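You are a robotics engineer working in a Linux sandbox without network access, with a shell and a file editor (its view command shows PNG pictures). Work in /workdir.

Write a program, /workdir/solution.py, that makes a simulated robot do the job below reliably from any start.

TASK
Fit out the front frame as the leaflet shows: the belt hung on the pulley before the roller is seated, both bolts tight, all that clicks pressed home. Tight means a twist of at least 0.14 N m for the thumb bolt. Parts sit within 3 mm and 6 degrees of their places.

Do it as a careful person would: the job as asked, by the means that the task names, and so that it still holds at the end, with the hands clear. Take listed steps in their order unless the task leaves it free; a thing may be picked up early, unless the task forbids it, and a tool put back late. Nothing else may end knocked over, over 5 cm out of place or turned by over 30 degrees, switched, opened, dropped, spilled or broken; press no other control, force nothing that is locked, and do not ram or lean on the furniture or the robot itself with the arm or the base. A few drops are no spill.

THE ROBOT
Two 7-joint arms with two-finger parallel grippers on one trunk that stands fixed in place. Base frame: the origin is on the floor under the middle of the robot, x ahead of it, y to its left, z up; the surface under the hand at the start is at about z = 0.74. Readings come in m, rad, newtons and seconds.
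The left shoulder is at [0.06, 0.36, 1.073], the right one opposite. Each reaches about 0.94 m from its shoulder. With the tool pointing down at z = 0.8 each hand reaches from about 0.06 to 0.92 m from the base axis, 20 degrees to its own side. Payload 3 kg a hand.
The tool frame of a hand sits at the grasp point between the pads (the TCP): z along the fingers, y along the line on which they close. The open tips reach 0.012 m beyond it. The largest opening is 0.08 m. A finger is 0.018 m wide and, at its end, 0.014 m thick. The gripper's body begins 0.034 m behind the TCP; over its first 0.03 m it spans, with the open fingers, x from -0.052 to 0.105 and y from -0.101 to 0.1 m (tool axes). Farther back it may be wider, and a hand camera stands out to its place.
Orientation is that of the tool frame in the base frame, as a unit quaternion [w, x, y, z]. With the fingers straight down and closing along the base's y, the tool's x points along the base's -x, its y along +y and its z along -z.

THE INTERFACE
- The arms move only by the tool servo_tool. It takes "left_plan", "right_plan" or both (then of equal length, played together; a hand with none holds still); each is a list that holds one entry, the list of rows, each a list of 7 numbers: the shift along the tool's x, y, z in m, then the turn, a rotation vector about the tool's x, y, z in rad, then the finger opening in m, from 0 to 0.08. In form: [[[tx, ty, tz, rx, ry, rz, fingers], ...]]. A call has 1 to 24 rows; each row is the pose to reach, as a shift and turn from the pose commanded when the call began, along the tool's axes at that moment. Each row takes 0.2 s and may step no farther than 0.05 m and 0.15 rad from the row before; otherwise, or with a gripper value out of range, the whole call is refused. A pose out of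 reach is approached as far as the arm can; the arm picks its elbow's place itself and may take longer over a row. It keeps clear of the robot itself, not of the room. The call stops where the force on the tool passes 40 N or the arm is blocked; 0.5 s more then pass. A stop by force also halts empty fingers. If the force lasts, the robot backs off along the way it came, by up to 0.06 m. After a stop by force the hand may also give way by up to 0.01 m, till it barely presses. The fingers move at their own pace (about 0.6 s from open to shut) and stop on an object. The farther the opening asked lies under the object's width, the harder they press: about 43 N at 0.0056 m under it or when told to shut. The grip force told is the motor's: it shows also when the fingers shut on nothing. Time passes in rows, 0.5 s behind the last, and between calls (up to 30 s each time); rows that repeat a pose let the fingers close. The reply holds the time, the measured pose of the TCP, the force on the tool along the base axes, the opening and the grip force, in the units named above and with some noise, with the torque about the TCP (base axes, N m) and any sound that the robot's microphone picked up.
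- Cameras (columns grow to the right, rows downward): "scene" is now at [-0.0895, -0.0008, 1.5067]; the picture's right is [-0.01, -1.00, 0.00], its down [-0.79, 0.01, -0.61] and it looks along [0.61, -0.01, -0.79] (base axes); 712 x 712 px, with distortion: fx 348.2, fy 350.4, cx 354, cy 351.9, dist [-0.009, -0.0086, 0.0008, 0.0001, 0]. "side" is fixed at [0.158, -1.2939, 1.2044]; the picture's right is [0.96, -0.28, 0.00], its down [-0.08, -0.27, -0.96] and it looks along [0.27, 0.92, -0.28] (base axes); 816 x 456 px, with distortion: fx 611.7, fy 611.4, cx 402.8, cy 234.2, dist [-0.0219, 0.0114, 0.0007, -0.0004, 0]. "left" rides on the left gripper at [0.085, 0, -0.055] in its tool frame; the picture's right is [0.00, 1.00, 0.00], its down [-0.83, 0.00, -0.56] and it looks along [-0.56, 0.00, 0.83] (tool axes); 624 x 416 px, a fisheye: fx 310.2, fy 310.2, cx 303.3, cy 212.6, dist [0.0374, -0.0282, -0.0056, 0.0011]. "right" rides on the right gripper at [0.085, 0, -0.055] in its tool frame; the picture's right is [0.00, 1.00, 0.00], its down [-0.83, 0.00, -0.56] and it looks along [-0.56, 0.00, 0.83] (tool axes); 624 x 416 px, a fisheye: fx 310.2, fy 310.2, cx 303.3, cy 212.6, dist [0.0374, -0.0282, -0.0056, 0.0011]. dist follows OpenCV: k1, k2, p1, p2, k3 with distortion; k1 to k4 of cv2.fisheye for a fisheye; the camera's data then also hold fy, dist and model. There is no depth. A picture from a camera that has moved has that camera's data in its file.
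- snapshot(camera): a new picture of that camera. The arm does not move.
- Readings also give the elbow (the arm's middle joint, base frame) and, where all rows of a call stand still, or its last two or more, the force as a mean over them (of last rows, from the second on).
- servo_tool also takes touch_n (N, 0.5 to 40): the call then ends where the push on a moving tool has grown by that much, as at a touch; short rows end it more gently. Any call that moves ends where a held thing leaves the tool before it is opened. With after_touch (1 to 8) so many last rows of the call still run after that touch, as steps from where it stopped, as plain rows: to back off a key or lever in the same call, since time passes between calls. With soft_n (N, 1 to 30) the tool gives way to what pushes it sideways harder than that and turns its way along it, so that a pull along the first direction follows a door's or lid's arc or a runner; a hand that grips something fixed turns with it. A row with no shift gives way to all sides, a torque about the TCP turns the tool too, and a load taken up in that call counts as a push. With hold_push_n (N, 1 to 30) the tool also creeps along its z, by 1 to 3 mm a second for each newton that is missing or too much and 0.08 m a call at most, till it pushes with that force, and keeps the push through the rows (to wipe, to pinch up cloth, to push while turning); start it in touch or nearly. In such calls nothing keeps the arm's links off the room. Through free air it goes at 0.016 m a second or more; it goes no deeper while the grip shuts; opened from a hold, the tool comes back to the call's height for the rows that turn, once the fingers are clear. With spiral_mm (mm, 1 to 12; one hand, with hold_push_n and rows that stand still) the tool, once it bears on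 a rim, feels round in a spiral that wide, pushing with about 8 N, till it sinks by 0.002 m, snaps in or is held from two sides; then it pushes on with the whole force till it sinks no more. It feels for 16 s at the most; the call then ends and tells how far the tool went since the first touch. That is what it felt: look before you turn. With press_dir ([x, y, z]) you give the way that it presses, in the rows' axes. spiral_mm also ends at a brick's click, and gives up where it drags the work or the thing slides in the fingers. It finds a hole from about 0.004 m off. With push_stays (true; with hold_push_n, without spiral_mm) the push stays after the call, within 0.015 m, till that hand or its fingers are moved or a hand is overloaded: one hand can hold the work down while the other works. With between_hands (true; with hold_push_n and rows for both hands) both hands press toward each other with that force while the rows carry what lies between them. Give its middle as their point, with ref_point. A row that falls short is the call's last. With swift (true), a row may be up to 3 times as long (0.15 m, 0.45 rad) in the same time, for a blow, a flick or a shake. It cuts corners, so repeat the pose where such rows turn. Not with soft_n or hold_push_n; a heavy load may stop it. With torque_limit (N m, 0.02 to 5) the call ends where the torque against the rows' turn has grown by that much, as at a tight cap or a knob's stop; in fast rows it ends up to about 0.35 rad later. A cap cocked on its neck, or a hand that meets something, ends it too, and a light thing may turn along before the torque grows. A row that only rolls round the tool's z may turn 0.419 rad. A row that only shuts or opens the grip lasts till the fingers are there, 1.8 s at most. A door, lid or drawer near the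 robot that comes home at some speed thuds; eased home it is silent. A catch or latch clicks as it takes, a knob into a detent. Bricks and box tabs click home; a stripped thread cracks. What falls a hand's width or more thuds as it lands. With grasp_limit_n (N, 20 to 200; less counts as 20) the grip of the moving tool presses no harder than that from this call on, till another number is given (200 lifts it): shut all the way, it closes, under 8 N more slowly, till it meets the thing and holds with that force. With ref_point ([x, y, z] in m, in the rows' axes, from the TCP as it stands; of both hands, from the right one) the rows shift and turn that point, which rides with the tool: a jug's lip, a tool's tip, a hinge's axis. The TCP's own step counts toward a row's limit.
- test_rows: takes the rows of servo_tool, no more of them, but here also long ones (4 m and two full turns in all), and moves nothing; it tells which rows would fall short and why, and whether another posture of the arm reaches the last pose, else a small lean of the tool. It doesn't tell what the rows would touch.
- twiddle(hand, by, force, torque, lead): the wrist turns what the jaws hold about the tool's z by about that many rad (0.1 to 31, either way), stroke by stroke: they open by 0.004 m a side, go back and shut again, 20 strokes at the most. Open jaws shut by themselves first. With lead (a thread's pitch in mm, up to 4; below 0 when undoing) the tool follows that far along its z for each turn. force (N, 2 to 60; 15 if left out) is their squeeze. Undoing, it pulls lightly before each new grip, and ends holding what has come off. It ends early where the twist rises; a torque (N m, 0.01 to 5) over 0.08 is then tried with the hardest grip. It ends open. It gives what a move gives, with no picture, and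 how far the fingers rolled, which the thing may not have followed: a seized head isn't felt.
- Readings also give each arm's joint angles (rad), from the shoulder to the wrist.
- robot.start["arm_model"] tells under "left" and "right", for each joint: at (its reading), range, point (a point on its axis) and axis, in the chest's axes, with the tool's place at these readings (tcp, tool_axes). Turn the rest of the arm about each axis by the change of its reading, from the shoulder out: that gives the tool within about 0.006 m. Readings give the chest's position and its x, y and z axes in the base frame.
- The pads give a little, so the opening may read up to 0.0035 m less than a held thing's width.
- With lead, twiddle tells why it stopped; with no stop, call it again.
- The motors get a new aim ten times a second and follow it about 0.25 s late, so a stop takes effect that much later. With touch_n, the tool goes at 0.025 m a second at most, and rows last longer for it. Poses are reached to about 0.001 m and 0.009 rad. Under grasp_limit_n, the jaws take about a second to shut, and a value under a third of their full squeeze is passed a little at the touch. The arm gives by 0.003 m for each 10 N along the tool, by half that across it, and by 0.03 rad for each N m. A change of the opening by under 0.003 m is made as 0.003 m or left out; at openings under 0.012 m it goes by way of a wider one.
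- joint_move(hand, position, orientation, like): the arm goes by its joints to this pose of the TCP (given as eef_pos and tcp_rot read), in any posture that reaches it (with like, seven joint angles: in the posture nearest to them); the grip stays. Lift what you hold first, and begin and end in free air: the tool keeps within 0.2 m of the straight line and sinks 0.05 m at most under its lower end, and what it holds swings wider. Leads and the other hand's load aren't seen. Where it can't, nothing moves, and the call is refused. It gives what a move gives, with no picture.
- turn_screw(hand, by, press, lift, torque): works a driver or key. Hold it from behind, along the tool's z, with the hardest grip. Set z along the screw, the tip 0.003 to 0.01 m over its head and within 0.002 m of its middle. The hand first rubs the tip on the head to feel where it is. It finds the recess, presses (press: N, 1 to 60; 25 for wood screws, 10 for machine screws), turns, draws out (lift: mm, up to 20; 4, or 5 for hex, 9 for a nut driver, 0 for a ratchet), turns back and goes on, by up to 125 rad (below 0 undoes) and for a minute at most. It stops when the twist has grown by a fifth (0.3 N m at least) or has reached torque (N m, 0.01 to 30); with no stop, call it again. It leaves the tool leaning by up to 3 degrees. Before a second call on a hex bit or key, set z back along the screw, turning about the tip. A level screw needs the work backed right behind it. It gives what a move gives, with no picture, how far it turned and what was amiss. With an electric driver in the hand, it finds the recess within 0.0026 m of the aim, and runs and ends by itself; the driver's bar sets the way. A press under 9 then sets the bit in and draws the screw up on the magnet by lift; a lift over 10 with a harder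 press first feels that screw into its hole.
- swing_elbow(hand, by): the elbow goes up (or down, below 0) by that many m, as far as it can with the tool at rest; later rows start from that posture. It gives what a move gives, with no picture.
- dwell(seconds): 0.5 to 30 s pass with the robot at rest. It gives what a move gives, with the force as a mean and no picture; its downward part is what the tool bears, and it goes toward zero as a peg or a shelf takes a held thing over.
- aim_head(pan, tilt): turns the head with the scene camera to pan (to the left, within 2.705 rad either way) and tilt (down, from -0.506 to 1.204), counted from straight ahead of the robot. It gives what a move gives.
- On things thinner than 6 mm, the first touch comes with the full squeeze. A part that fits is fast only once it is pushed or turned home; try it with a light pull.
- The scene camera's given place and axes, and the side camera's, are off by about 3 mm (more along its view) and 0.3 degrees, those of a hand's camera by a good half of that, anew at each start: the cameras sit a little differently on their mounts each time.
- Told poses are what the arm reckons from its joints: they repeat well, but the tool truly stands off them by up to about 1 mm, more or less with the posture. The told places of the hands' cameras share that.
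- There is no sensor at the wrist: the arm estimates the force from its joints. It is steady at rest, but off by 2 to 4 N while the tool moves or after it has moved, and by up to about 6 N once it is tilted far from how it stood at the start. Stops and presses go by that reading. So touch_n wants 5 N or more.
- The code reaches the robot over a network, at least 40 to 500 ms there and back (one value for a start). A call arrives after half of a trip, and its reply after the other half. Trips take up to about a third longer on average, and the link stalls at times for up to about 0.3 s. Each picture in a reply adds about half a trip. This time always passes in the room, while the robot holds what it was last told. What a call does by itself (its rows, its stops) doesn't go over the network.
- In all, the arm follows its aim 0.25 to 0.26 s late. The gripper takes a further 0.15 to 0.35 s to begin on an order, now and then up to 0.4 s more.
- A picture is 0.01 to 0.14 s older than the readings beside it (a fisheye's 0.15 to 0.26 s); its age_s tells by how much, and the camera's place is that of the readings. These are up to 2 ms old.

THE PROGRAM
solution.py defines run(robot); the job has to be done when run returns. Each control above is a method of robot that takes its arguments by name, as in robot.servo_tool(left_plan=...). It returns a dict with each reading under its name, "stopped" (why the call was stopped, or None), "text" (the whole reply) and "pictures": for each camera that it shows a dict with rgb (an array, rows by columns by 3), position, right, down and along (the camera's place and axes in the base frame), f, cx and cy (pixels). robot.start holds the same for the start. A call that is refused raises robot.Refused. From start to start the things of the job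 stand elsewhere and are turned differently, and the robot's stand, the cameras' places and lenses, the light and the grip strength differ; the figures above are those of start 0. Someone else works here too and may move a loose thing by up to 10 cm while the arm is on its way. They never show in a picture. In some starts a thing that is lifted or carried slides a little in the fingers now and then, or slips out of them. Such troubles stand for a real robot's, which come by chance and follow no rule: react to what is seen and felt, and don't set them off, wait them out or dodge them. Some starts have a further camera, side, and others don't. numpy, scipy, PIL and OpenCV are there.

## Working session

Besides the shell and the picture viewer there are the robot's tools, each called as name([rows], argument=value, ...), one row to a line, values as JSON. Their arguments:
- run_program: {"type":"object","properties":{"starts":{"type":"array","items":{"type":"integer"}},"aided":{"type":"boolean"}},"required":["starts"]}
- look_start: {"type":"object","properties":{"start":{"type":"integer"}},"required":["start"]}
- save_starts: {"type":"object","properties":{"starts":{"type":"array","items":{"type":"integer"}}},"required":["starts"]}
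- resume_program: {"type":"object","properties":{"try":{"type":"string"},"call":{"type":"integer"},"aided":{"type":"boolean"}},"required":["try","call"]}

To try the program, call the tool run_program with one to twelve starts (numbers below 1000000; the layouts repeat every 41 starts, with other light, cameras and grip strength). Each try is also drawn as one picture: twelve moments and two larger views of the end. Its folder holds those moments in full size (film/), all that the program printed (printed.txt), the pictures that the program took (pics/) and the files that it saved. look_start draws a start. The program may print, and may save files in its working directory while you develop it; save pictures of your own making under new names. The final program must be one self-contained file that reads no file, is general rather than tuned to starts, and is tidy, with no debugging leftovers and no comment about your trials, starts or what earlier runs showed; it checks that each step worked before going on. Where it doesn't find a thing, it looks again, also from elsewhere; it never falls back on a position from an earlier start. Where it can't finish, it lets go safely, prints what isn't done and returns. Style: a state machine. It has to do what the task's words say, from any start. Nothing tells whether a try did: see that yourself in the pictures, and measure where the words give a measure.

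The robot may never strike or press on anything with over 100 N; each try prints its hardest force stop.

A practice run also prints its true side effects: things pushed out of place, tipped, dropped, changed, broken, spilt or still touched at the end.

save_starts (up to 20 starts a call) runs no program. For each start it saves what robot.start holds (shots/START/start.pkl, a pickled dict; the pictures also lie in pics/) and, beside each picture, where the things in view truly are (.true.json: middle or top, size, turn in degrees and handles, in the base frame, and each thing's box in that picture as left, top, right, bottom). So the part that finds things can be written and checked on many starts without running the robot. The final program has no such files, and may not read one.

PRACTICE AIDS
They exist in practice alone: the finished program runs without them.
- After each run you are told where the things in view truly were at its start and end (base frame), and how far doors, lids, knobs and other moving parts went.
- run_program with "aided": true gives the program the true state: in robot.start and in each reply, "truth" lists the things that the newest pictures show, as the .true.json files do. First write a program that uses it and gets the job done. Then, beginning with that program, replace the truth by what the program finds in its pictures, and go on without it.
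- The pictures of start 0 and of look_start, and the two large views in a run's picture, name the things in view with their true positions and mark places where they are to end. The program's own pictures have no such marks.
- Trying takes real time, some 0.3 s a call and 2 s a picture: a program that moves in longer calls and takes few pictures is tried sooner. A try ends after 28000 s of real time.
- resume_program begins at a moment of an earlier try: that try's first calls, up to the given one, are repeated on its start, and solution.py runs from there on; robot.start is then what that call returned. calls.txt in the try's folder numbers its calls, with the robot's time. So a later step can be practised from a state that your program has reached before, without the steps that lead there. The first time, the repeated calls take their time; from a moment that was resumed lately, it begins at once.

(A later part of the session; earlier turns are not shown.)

run_program(starts=[1], aided=true)

```text
start 1: the program ran to its end; ended at 203 s after 74 calls; force stops 1, the hardest at 40 N; side effects: none; picture: runs/007_start1/film.png
truly, at the start (base frame, m): drive roller middle [0.313, -0.015, 0.813], turned -90.0 degrees; ribbed belt middle [0.319, -0.423, 0.744], turned -81.0 degrees; frame wheel middle [0.44, 0.39, 0.769], turned -90.0 degrees; motor pad middle [0.608, 0.353, 0.749], turned -114.0 degrees; frame wheel middle [0.44, -0.42, 0.769], turned -90.0 degrees; motor pad middle [0.642, -0.425, 0.749], turned -117.0 degrees; finned power module middle [0.31, 0.373, 0.755], turned -93.0 degrees; capacitor middle [0.373, 0.358, 0.758], turned -92.0 degrees; cord grommet middle [0.35, 0.251, 0.751], turned 34.0 degrees; wheel hood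 middle [0.452, 0.305, 0.754], turned -101.0 degrees; deck cushion middle [0.549, 0.284, 0.747], turned -88.0 degrees; corner bumper middle [0.599, 0.272, 0.75], turned -60.0 degrees; thumb bolt middle [0.525, 0.39, 0.763], turned -90.0 degrees; wheel hood middle [0.452, -0.349, 0.754], turned -103.0 degrees; deck cushion middle [0.433, -0.281, 0.747], turned -85.0 degrees; corner bumper middle [0.63, -0.318, 0.75], turned -76.0 degrees
truly, at the end (base frame, m): drive roller middle [0.313, -0.015, 0.813], turned -90.0 degrees; ribbed belt middle [0.319, -0.423, 0.744], turned -81.0 degrees; frame wheel middle [0.44, 0.39, 0.769], turned -90.0 degrees; motor pad middle [0.686, 0.315, 0.749], turned -103.0 degrees; frame wheel middle [0.44, -0.42, 0.769], turned -90.0 degrees; motor pad middle [0.548, -0.125, 0.783], turned -118.0 degrees; finned power module middle [0.31, 0.373, 0.755], turned -93.0 degrees; capacitor middle [0.543, 0.015, 0.792], turned -93.0 degrees; cord grommet middle [0.35, 0.251, 0.751], turned 34.0 degrees; wheel hood middle [0.452, 0.305, 0.754], turned -101.0 degrees; deck cushion middle [0.549, 0.284, 0.747], turned -88.0 degrees; corner bumper middle [0.599, 0.272, 0.75], turned -60.0 degrees; thumb bolt middle [0.525, 0.39, 0.763], turned -90.0 degrees; wheel hood middle [0.452, -0.349, 0.754], turned -103.0 degrees; deck cushion middle [0.433, -0.281, 0.747], turned -85.0 degrees; corner bumper middle [0.63, -0.318, 0.75], turned -76.0 degrees
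6]
   TRUE motor pad [ 142. -410.    9.] -117.0 0 [0.74, 0.758]
pad grip       t=146 p=[ 142.3 -409.8   16.5] F=[-1.3 -1.6  1.2] w=18.9 
 above         t=154 p=[  48.9 -110.    65.9] F=[-0.7 -1.8  1.2] w=18.9 
   seat z 50
 down          t=156 p=[  48.7 -110.1   60.3] F=[-1.4 -2.5  1.8] w=18.9 stopped in row 5 (right hand): the force on the tool changed by as much as was asked; the commanded pose now lies on the row's line, as far along as the tool got
 spiral        t=161 p=[  48.4 -110.4   50.4] F=[-2.2 -0.9  2.1] w=22.9 the right tool went since the first touch: [-0.0003, -0.0004, -0.0096]|stopped in row 8 (right hand): it sank and bears again, or is held from two sides; the commanded pose is now the measured one
 push12        t=163 p=[  48.4 -110.4   50.4] F=[-5.4 -3.2 11.3] w=22.9 
 push28        t=165 p=[  48.7 -110.3   50.2] F=[-12.1  -5.6  29.8] w=22.9 
 open          t=169 p=[  49.6 -110.3   50.1] F=[-1.8 -1.4  0.9] w=30.9 
astray 0.011307961796893352 0.004472101221817487 [ 0.5487 -0.1253  0.9   ] ight joints allow a turn about the tool's z of: [1.745, -4.712]
chest position: [-0.0001, 0.0001, 1.073]
chest axes: [[1.0, 0.0, 0.0], [0.0, 1.0, 0.0], [0.0, 0.0, 1.0]]
head pan, tilt: [-0.061, 0.876]
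   TRUE motor pad [  48. -110.   43.] -118.0 0 [0.774, 0.792]
astray 0.024350154003619763 0.008408971914214946 [ 0.349  -0.2804  0.782 ] 6]
stops so far: 1, the hardest at 40 N
stopped in row 4 (right hand): the force on the tool passed its limit at 40 N (the readings are from after the stop); the commanded pose is now the measured one
sensor grip    t=178 p=[-149.9 -266.7   67.5] F=[-0.5 -0.9 -0.2] w=0.0 stops so far: 1, the hardest at 40 N
 above         t=186 p=[  15.8 -165.6   95.9] F=[-0.1 -1.1  2.4] w=0.0 stops so far: 1, the hardest at 40 N
   seat z 76
 down          t=189 p=[  15.7 -166.6   73.2] F=[-0.4 -0.6  1.8] w=0.0 stops so far: 1, the hardest at 40 N
 push12        t=191 p=[  15.7 -166.    64.2] F=[-3.  -2.7 10.4] w=0.0 stops so far: 1, the hardest at 40 N
 push28        t=193 p=[  15.7 -166.    64.2] F=[-8.  -4.9 26.2] w=0.0 stops so far: 1, the hardest at 40 N
 open          t=197 p=[  16.6 -166.    64.3] F=[-1.  -1.7  1.8] w=23.1 stops so far: 1, the hardest at 40 N
astray 0.009502631214563765 0.002828423824920648 [ 0.5157 -0.181   0.9   ] tool's z of: [1.571, -4.712]
chest position: [0.0001, -0.0, 1.0729]
chest axes: [[1.0, 0.0, 0.0], [0.0, 1.0, 0.0], [0.0, 0.0, 1.0]]
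head pan, tilt: [-0.061, 0.876]
stops so far: 1, the hardest at 40 N
```

```bash
cd /workdir; grep -v "^chest\|^head" runs/007_start1/printed.txt | cut -c1-260 | head -42
```

```text
astray 0.044917813838164435 0.03239430860269454 [0.3102 0.3733 0.8555] ]
left joints allow a turn about the tool's z of: [1.047, -4.538]
astray 0.11467388543168835 0.03239430860269485 [0.3102 0.3733 0.771 ] ]
left joints allow a turn about the tool's z of: [1.047, -4.538]
module grip    t=16 p=[-183.5  388.7  145.4] F=[ 1.2  0.4 -0.1] w=0.0 
astray 0.3501358022253651 0.04303472644138092 [0.542  0.1155 0.833 ] ]
left joints allow a turn about the tool's z of: [1.047, -4.538]
 above         t=47 p=[ 41.8 130.5  81. ] F=[ 0.   1.2 -1. ] w=0.0 
   seat z 65
 down          t=50 p=[ 42.5 130.2  62.2] F=[ 0.   1.2 -0.6] w=0.0 
 push12        t=52 p=[ 42.7 129.7  46. ] F=[-3.5  1.6 11.4] w=0.0 
 push28        t=54 p=[ 42.7 129.7  46. ] F=[-8.   2.5 28. ] w=0.0 
 open          t=63 p=[ 36.6 129.4  46.2] F=[-19.7   1.2   2.7] w=46.6 
astray 0.01225112239756014 0.004689612118464681 [0.5427 0.1147 0.9   ] ]
left joints allow a turn about the tool's z of: [1.745, -3.84]
   TRUE finned power module [-190.  388.   15.] -93.0 0 [0.74, 0.77]
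capacitor grip t=75 p=[-126.3  372.6   32.4] F=[-0.8  0.4  1.3] w=23.9 
 above         t=84 p=[44.6 30.8 79.6] F=[ 0.4 -0.1  0.3] w=23.9 
   seat z 66
 down          t=86 p=[44.4 30.6 77.3] F=[ 1.  -0.5 -0.4] w=23.9 stopped in row 5 (left hand): the force on the tool changed by as much as was asked; the commanded pose now lies on the row's line, as far along as the tool got
 spiral        t=91 p=[41.4 29.9 66.4] F=[-0.7 -1.  -1.6] w=23.9 the left tool went since the first touch: [-0.003, -0.0008, -0.011]|stopped in row 8 (left hand): it sank and bears again, or is held from two sides; the commanded pose is now the measured one
 push12        t=93 p=[41.9 29.7 66.3] F=[-3.   0.3 11.6] w=23.9 
 push28        t=95 p=[42.6 29.1 66.1] F=[-6.5  2.4 29. ] w=23.9 
 open          t=99 p=[42.5 29.2 66.4] F=[ 0.5  0.1 -2.8] w=31.9 
astray 0.01390467547266029 0.008246151911567395 [0.5426 0.0141 0.9   ] left joints allow a turn about the tool's z of: [4.014, -2.094]
   TRUE capacitor [43. 30. 52.] -93.0 0 [0.774, 0.81]
pad grip       t=110 p=[107.6 367.1  15.4] F=[-0.8  1.3 -0.2] w=0.0 
 above         t=120 p=[ 49.6 -40.2  65.5] F=[-1.2 -0.2 -1.1] w=0.0 
   seat z 50
 down          t=122 p=[ 50.  -40.1  58.1] F=[ 0.3 -1.  -1.3] w=0.0 stopped in row 8 (left hand): the force on the tool changed by as much as was asked; the commanded pose now lies on the row's line, as far along as the tool got
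 push12        t=124 p=[ 50.  -40.2  58.1] F=[-3.7  1.3 11.5] w=0.0 
 push28        t=126 p=[ 50.  -40.2  58.1] F=[-8.6  4.2 28.5] w=0.0 
 open          t=130 p=[ 50.9 -40.3  57.9] F=[-0.4 -1.4 -0.4] w=31.1 
astray 0.013900719405843736 0.004472115532371426 [ 0.55   -0.0552  0.9   ] eft joints allow a turn about the tool's z of: [4.189, -1.92]
   TRUE motor pad [ 142. -410.    9.] -117.0 0 [0.74, 0.758]
pad grip       t=146 p=[ 142.3 -409.8   16.5] F=[-1.3 -1.6  1.2] w=18.9 
 above         t=154 p=[  48.9 -110.    65.9] F=[-0.7 -1.8  1.2] w=18.9 
   seat z 50
 down          t=156 p=[  48.7 -110.1   60.3] F=[-1.4 -2.5  1.8] w=18.9 stopped in row 5 (right hand): the force on the tool changed by as much as was asked; the commanded pose now lies on the row's line, as far along as the tool got
 spiral        t=161 p=[  48.4 -110.4   50.4] F=[-2.2 -0.9  2.1] w=22.9 the right tool went since the first touch: [-0.0003, -0.0004, -0.0096]|stopped in row 8 (right hand): it sank and bears again, or is held from two sides; the commanded pose is now the meas
 push12        t=163 p=[  48.4 -110.4   50.4] F=[-5.4 -3.2 11.3] w=22.9 
 push28        t=165 p=[  48.7 -110.3   50.2] F=[-12.1  -5.6  29.8] w=22.9 
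```

```bash
cd /workdir; ls; ls dev dev/src runs
```

```text
dev
pics
runs
shots
solution.py
start0
dev:
base0.py
exp1.py
exp_head.py
ff.pkl
ff2.pkl
ff2.py
ff3.pkl
ff3.py
fitframe.py
fp.py
geo.py
lib0.py
src

dev/src:
10_geometry.py
40_hand.py

runs:
003_start0
004_start1
005_start42
006_start1
007_start1
```

```bash
cd /workdir/dev; cat src/10_geometry.py src/40_hand.py exp_head.py exp1.py
```

```text
import itertools
from dataclasses import dataclass, field

import cv2
import numpy as np
from scipy.spatial.transform import Rotation

MM = 0.001
DEG = np.pi / 180
X, Y, Z = np.eye(3)


# ------------------------------------------------------------------ poses and solids

def pose(shift=(0, 0, 0), turn=(0, 0, 0)):
    """A 4 x 4 pose from a shift and a rotation vector."""
    T = np.eye(4)
    T[:3, :3] = cv2.Rodrigues(np.array(turn, float))[0]
    T[:3, 3] = shift
    return T


def inverse(T):
    out = np.eye(4)
    out[:3, :3] = T[:3, :3].T
    out[:3, 3] = -T[:3, 3] @ T[:3, :3]
    return out


def apply(T, points):
    return np.asarray(points) @ T[:3, :3].T + T[:3, 3]


def shifted(T, shift):
    """T moved along the base axes."""
    out = T.copy()
    out[:3, 3] += shift
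    return out


def rotvec(T):
    return Rotation.from_matrix(T[:3, :3]).as_rotvec()


def angle_between(A, B):
    return np.linalg.norm(rotvec(inverse(A) @ B))


def distance_between(A, B):
    return np.linalg.norm(A[:3, 3] - B[:3, 3])


def blend(A, B, share):
    """The pose that share of the straight way from A to B."""
    step = inverse(A) @ B
    return A @ pose(step[:3, 3] * share, rotvec(step) * share)


def unit(v):
    return v / (np.linalg.norm(v, axis=-1, keepdims=True) + 1e-12)


class Solid:
    """A box, or a cylinder round one of the axes, given by its extents in mm."""

    def __init__(self, x, y, z, axis=None, paint=None, sharp=True):
        extents = np.sort(np.array([x, y, z], float)) * MM
        self.centre = extents.mean(1)
        self.half = (extents[:, 1] - extents[:, 0]) / 2
        self.axis = axis
        self.across = [k for k in range(3) if k != axis]
        self.paint = paint
        self.sharp = sharp
        self.flat = self.half.min() == 0

    def distance(self, points):
        """Signed distance of points from the surface."""
        q = np.abs(points - self.centre)
        if self.axis is None:
            d = q - self.half
        else:
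            a, b = self.across
            d = np.stack([np.hypot(q[..., a], q[..., b]) - self.half[a],
                          q[..., self.axis] - self.half[self.axis]], -1)
        return np.linalg.norm(np.maximum(d, 0), axis=-1) + np.minimum(d.max(-1), 0)

    def hit(self, eye, rays, grow=0.0):
        """How far each ray runs before it enters the solid, infinite where it misses."""
        start, half = eye - self.centre, np.maximum(self.half + grow, 0)
        rays = np.where(np.abs(rays) < 1e-9, 1e-9, rays)
        near, far = np.zeros(rays.shape[:-1]), np.full(rays.shape[:-1], np.inf)
        for k in range(3) if self.axis is None else [self.axis]:
            middle, spread = -start[k] / rays[..., k], half[k] / np.abs(rays[..., k])
            near, far = np.maximum(near, middle - spread), np.minimum(far, middle + spread)
        if self.axis is not None:
            flat_rays, flat_start = rays[..., self.across], start[self.across]
            length = (flat_rays ** 2).sum(-1)
            middle = -(flat_rays @ flat_start) / length
            square = middle ** 2 - (flat_start @ flat_start - half[self.across[0]] ** 2) / length
            spread = np.sqrt(np.maximum(square, 0))
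            near, far = np.maximum(near, middle - spread), np.minimum(far, middle + spread)
        return np.where(near < far, near, np.inf)

    def corners(self):
        return self.centre + self.half * np.array(list(itertools.product((-1, 1), repeat=3)))

    def edges(self, eye, spacing):
        """Rows of point, tangent and two outward directions along the edges and outlines."""
        axes, rows = np.eye(3), []

        def add(points, *directions):
            rows.append(np.stack(np.broadcast_arrays(points, *directions), 1))

        def line(middle, k, *outward):
            if self.half[k] > 1.2 * MM:
                count = max(1, round(2 * self.half[k] / spacing))
                along = ((np.arange(count) + 0.5) / count * 2 - 1) * self.half[k]
                add(middle + along[:, None] * axes[k], axes[k], *outward)

        def ends(k):
            return (-axes[k], axes[k]) if self.half[k] > 0 else (axes[k],)

        if self.axis is None:
            for k in range(3):
                for a, b in itertools.product(ends((k + 1) % 3), ends((k + 2) % 3)):
                    line(self.centre + (a + b) * self.half, k, a, b)
        else:
            a, b = axes[self.across]
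            radius = self.half[self.across[0]]
            turn = np.linspace(0, 2 * np.pi, max(8, round(2 * np.pi * radius / spacing)), False)[:, None]
            spoke, tangent = np.cos(turn) * a + np.sin(turn) * b, np.cos(turn) * b - np.sin(turn) * a
            for end in ends(self.axis):
                add(self.centre + end * self.half + radius * spoke, tangent, spoke, end)
            u, v = (eye - self.centre)[self.across]
            for side in (-1, 1) if np.hypot(u, v) > radius else ():
                turn = np.arctan2(v, u) + side * np.arccos(radius / np.hypot(u, v))
                spoke = np.cos(turn) * a + np.sin(turn) * b
                line(self.centre + radius * spoke, self.axis, spoke, spoke)
        return np.concatenate(rows)

    def skin(self, spacing):
        """Points spread over the whole surface."""
        ticks = [np.linspace(-1, 1, max(2, int(np.ceil(2 * h / spacing)) + 1)) for h in self.half]
        grid = np.stack(np.meshgrid(*ticks), -1).reshape(-1, 3)
        grid = grid[np.abs(grid).max(1) == 1]
        if self.axis is not None:
            across = grid[:, self.across]
            grid[:, self.across] = unit(across) * np.abs(across).max(1, keepdims=True)
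        return self.centre + grid * self.half


def span(middle, size):
    return middle - size / 2, middle + size / 2


def block(size_x, size_y, z, at=(0, 0), **more):
    return Solid(span(at[0], size_x), span(at[1], size_y), z, **more)


def post(diameter, z, at=(0, 0), **more):
    """An upright cylinder."""
    return Solid(span(at[0], diameter), span(at[1], diameter), z, axis=2, **more)


def drum(diameter, y, height=0, **more):
    """A cylinder that lies along y."""
    return Solid(span(0, diameter), y, span(height, diameter), axis=1, **more)


def spot(diameter, x, height):
    """A round mark on a face that looks along x."""
    return Solid((x, x), span(0, diameter), span(height, diameter), axis=0)


@dataclass
class Body:
    """Solids that stand together at a pose."""
    solids: list
    pose: np.ndarray

    def distance(self, points):
        local = apply(inverse(self.pose), points)
        return np.min([s.distance(local) for s in self.solids if not s.flat], 0)

    def hit(self, eye, rays, grow=0.0):
        eye, rays = apply(inverse(self.pose), eye), rays @ self.pose[:3, :3]
        return np.min([s.hit(eye, rays, grow) for s in self.solids if not s.flat], 0)

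    def edges(self, eye, spacing):
        """Points and tangents, in the body's own axes, of the edges that show from the eye."""
        own = Body(self.solids, np.eye(4))
        eye = apply(inverse(self.pose), eye)
        sharp = [s for s in self.solids if s.sharp]
        found = [s.edges(eye, spacing) for s in sharp]
        owner = np.concatenate([np.full(len(f), self.solids.index(s)) for s, f in zip(sharp, found)])
        points, tangents, a, b = np.concatenate(found).transpose(1, 0, 2)
        filled = sum(own.distance(points + 0.2 * MM * (i * a + j * b)) < 0 for i in (-1, 1) for j in (-1, 1))
        drawn = np.array([s.flat for s in self.solids])[owner] | (a == b).all(1)
        reach = np.linalg.norm(points - eye, axis=1)
        seen = own.hit(eye, unit(points - eye), -0.1 * MM) > reach - 0.1 * MM
        keep = seen & ((filled % 2 == 1) | drawn)
        return points[keep], tangents[keep], owner[keep]


# ------------------------------------------------------------------ arms

DOWN = pose(turn=np.pi * Y)
FULL_OPENING = 0.08
FAST, CARRY, SLOW, CREEP = 0.045, 0.03, 0.01, 0.003     # the longest row, in m


def tool_pose(place, yaw=0.0, lean=0.0):
    """The tool pointing down, then leaning so that the fingers point ahead, then turned by yaw."""
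    return pose(place, yaw * Z) @ pose(turn=-lean * Y) @ DOWN


class Hand:
    """One arm with its gripper and its camera."""

    def __init__(self, robot, side, readings):
        self.robot, self.side, self.readings = robot, side, readings
        self.outward = 1 if side == "left" else -1
        self.shoulder = np.add(readings["chest position"], readings["arm_model"][side]["point"][0])
        self.opening = FULL_OPENING
        self.aim = self.pose
        self.aim_checks = 1

    @property
    def pose(self):
        w, x, y, z = self.readings[self.side + "_tcp_rot"]
        return pose(self.readings[self.side + "_eef_pos"], Rotation.from_quat([x, y, z, w]).as_rotvec())

    @property
    def width(self):
        return self.readings[self.side + "_width"]

    @property
    def force(self):
        return np.array(self.readings[self.side + "_wrist_force"])

    def call(self, control, **arguments):
        reply = getattr(self.robot, control)(**arguments)
        self.readings.update(reply)
        return reply

    def lose_aim(self):
        """After a call that moved by itself, only the reading tells what is commanded."""
        self.aim, self.aim_checks = self.pose, 0

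    def wrist_turn(self, T):
        """Yaw of the tool against the arm's own direction, counted inward, and the tool's swing off plumb."""
        axis = np.cross(-Z, T[:3, 2])
        swing = unit(axis) * np.arctan2(np.linalg.norm(axis), -T[2, 2])
        wrist = apply(T, -0.2 * Z) - self.shoulder
        heading = np.arctan2(wrist[1], wrist[0])
        yaw = rotvec(pose(turn=-swing) @ T @ DOWN)[2]
        turn = (-self.outward * (yaw - heading) + 135 * DEG) % (2 * np.pi) - 135 * DEG
        return turn, heading, swing

    def between(self, A, B, shares):
        """Poses on the straight way from A to B, turning the way round that the wrist allows."""
        ends = []
        for T in (A, B):
            turn, heading, swing = self.wrist_turn(T)
            ends.append(np.r_[T[:3, 3], swing, heading - self.outward * turn])
        states = [ends[0] + share * (ends[1] - ends[0]) for share in shares]
        return [pose(s[:3], s[3:6]) @ pose(turn=s[6] * Z) @ DOWN for s in states]

    def glide(self, A, B, pace):
        """Row poses from A to B that set off and arrive gently."""
        marks = self.between(A, B, np.linspace(0, 1, 5))
        turn = 4 * max(angle_between(a, b) for a, b in zip(marks, marks[1:]))
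        count = int(np.ceil(max(distance_between(A, B) / pace, turn / 0.13, 0.01)))
        steps = np.convolve(np.ones(count), np.ones(3 if pace > SLOW else 2))
        return self.between(A, B, np.cumsum(steps) / steps.sum())

    def plan(self, poses):
        steps = [inverse(self.aim) @ T for T in poses]
        rows = [[*map(float, s[:3, 3]), *map(float, rotvec(s)), float(self.opening)] for s in steps]
        return {self.side + "_plan": [rows]}

    def follow(self, poses, free=True, **options):
        """Play row poses. In free air each arrival also refines what is known of the commanded pose."""
        while poses:
            count = len(poses) if len(poses) <= 24 else 22
            chunk, poses = poses[:count], poses[count:]
            reply = self.call("servo_tool", **self.plan(chunk + chunk[-1:] * (2 if poses else 0)), **options)
            self.aim = chunk[-1]
            if free and (distance_between(self.aim, self.pose) > 5 * MM or angle_between(self.aim, self.pose) > 2.5 * DEG):
                print("astray", distance_between(self.aim, self.pose), angle_between(self.aim, self.pose), self.aim[:3, 3], reply["text"][-200:])  #DBG
                reply["stopped"] = reply["stopped"] or "fell short"
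            if reply["stopped"] or "hold_push_n" in options or "soft_n" in options:
                self.lose_aim()
            if reply["stopped"]:
                return reply
        if free:
            self.aim_checks += 1
            self.aim = blend(self.aim, self.pose, max(1 / self.aim_checks, 0.2))
        return reply

    def move(self, *targets, pace=FAST, opening=None, **options):
        if opening is not None:
            self.opening = min(opening, FULL_OPENING)
        poses = [T for A, B in zip((self.aim,) + targets, targets) for T in self.glide(A, B, pace)]
        return self.follow(poses + [targets[-1]] * 2, **options)

    def reaches(self, *targets):
        """Whether the arm can pass through all these poses in turn."""
        poses = []
        for A, B in zip((self.aim,) + targets, targets):
            middle, = self.between(A, B, [0.5])
            count = 1 + int(2 * angle_between(A, middle) / 0.8)
            poses += self.between(A, B, np.arange(1, count + 1) / count)
        try:
            return "short" not in self.robot.test_rows(**self.plan(poses))["text"]
        except self.robot.Refused:
            return False

    def set_fingers(self, opening, **options):
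        self.opening = min(opening, FULL_OPENING)
        return self.follow([self.aim] * 5, free=False, **options)

    def push_down(self, newtons, rows=8, **options):
        down = [float(v) for v in -self.aim[2, :3]]
        return self.follow([self.aim] * rows, free=False, hold_push_n=newtons, press_dir=down, **options)

import re
BORING=re.compile(r'^(clock|left_|right_|chest|head|left joints|right joints|taken)')
F0=pose([.5,-.015,.74])
def rep(h,tag,r):
    extra=[l for l in r['text'].split('\n') if not BORING.match(l)]
    print(f"{tag:14s} t={h.readings['clock']:.0f} p={np.round(apply(inverse(F0),h.pose[:3,3])/MM,1)} F={h.force} w={h.width/MM:.1f}", '|'.join(extra)[:230])
def truth(h,name,near):
    r=h.call('snapshot',camera='scene')
    ts=[t for t in r['truth'] if name in t['name']]
    if ts:
        t=min(ts,key=lambda t:np.linalg.norm(np.array(t['centre'])-near)); print('   TRUE',t['name'],np.round((np.array(t['centre'])-F0[:3,3])/MM),t['yaw'],t['tilt'],t['foot_top_z'])
def P(x,y,yaw,z=0.74): return pose([x,y,z],[0,0,(yaw+90)*DEG])
def high(T,z=0.9): return shifted(T,(z-T[2,3])*Z)
def run(robot):
    rd=dict(robot.start); L=Hand(robot,'left',rd); R=Hand(robot,'right',rd)
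    def park(h): h.move(high(h.aim,0.95),tool_pose([.42,.38*h.outward,1.0]))
    park(L); park(R)
    def job(h,name,T,seat,gyaw,gz,w,rim,off=(0,0),rnd=False,short=0,py=0):
        g=tool_pose([0,0,gz*MM],gyaw*DEG)
        G=T@g; S=F0@pose(np.array(seat)*MM+[off[0]*MM,off[1]*MM,0],py*DEG*Z)@g
        h.move(high(h.aim),high(G),shifted(G,.04*Z),opening=(w+14)*MM); h.move(G,pace=SLOW)
        rep(h,name+' grip',h.set_fingers(0))
        h.move(high(G),high(S),shifted(S,(rim+15)*MM*Z),pace=CARRY)
        rep(h,' above',h.move(shifted(S,(rim+3)*MM*Z),pace=CREEP))
        print('   seat z',seat[2]+gz)
        r=h.move(shifted(S,(short or -3)*MM*Z),pace=0.002,free=False,touch_n=6); rep(h,' down',r)
        if not short:
            if h.pose[2,3]-S[2,3]>(rim-3)*MM: rep(h,' spiral',h.push_down(12,spiral_mm=4))
            rep(h,' push12',h.push_down(12)); rep(h,' push28',h.push_down(28))
        h.move(h.aim,free=False,pace=CREEP)
        rep(h,' open',h.set_fingers((w+7)*MM))
        h.move(high(h.aim),pace=CARRY); truth(h,name,S[:3,3])
    job(L,'module',P(.3102,.3733,-92.8),(42,130.5,34),-90,31,44,13)
    job(L,'capacitor',P(.3734,.358,-90),(42,30,34),0,32,25,11,off=(1.5,0))
    job(L,'pad',P(.6077,.3526,-90),(48,-40,34),0,16,24,13,off=(1.5,0))
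    park(L)
    job(R,'pad',P(.642,-.425,-90),(48,-110,34),0,16,24,13)
    job(R,'sensor',P(.349,-.2804,-58.1),(15.5,-166,34),0,42,16,17)
    park(R)
```

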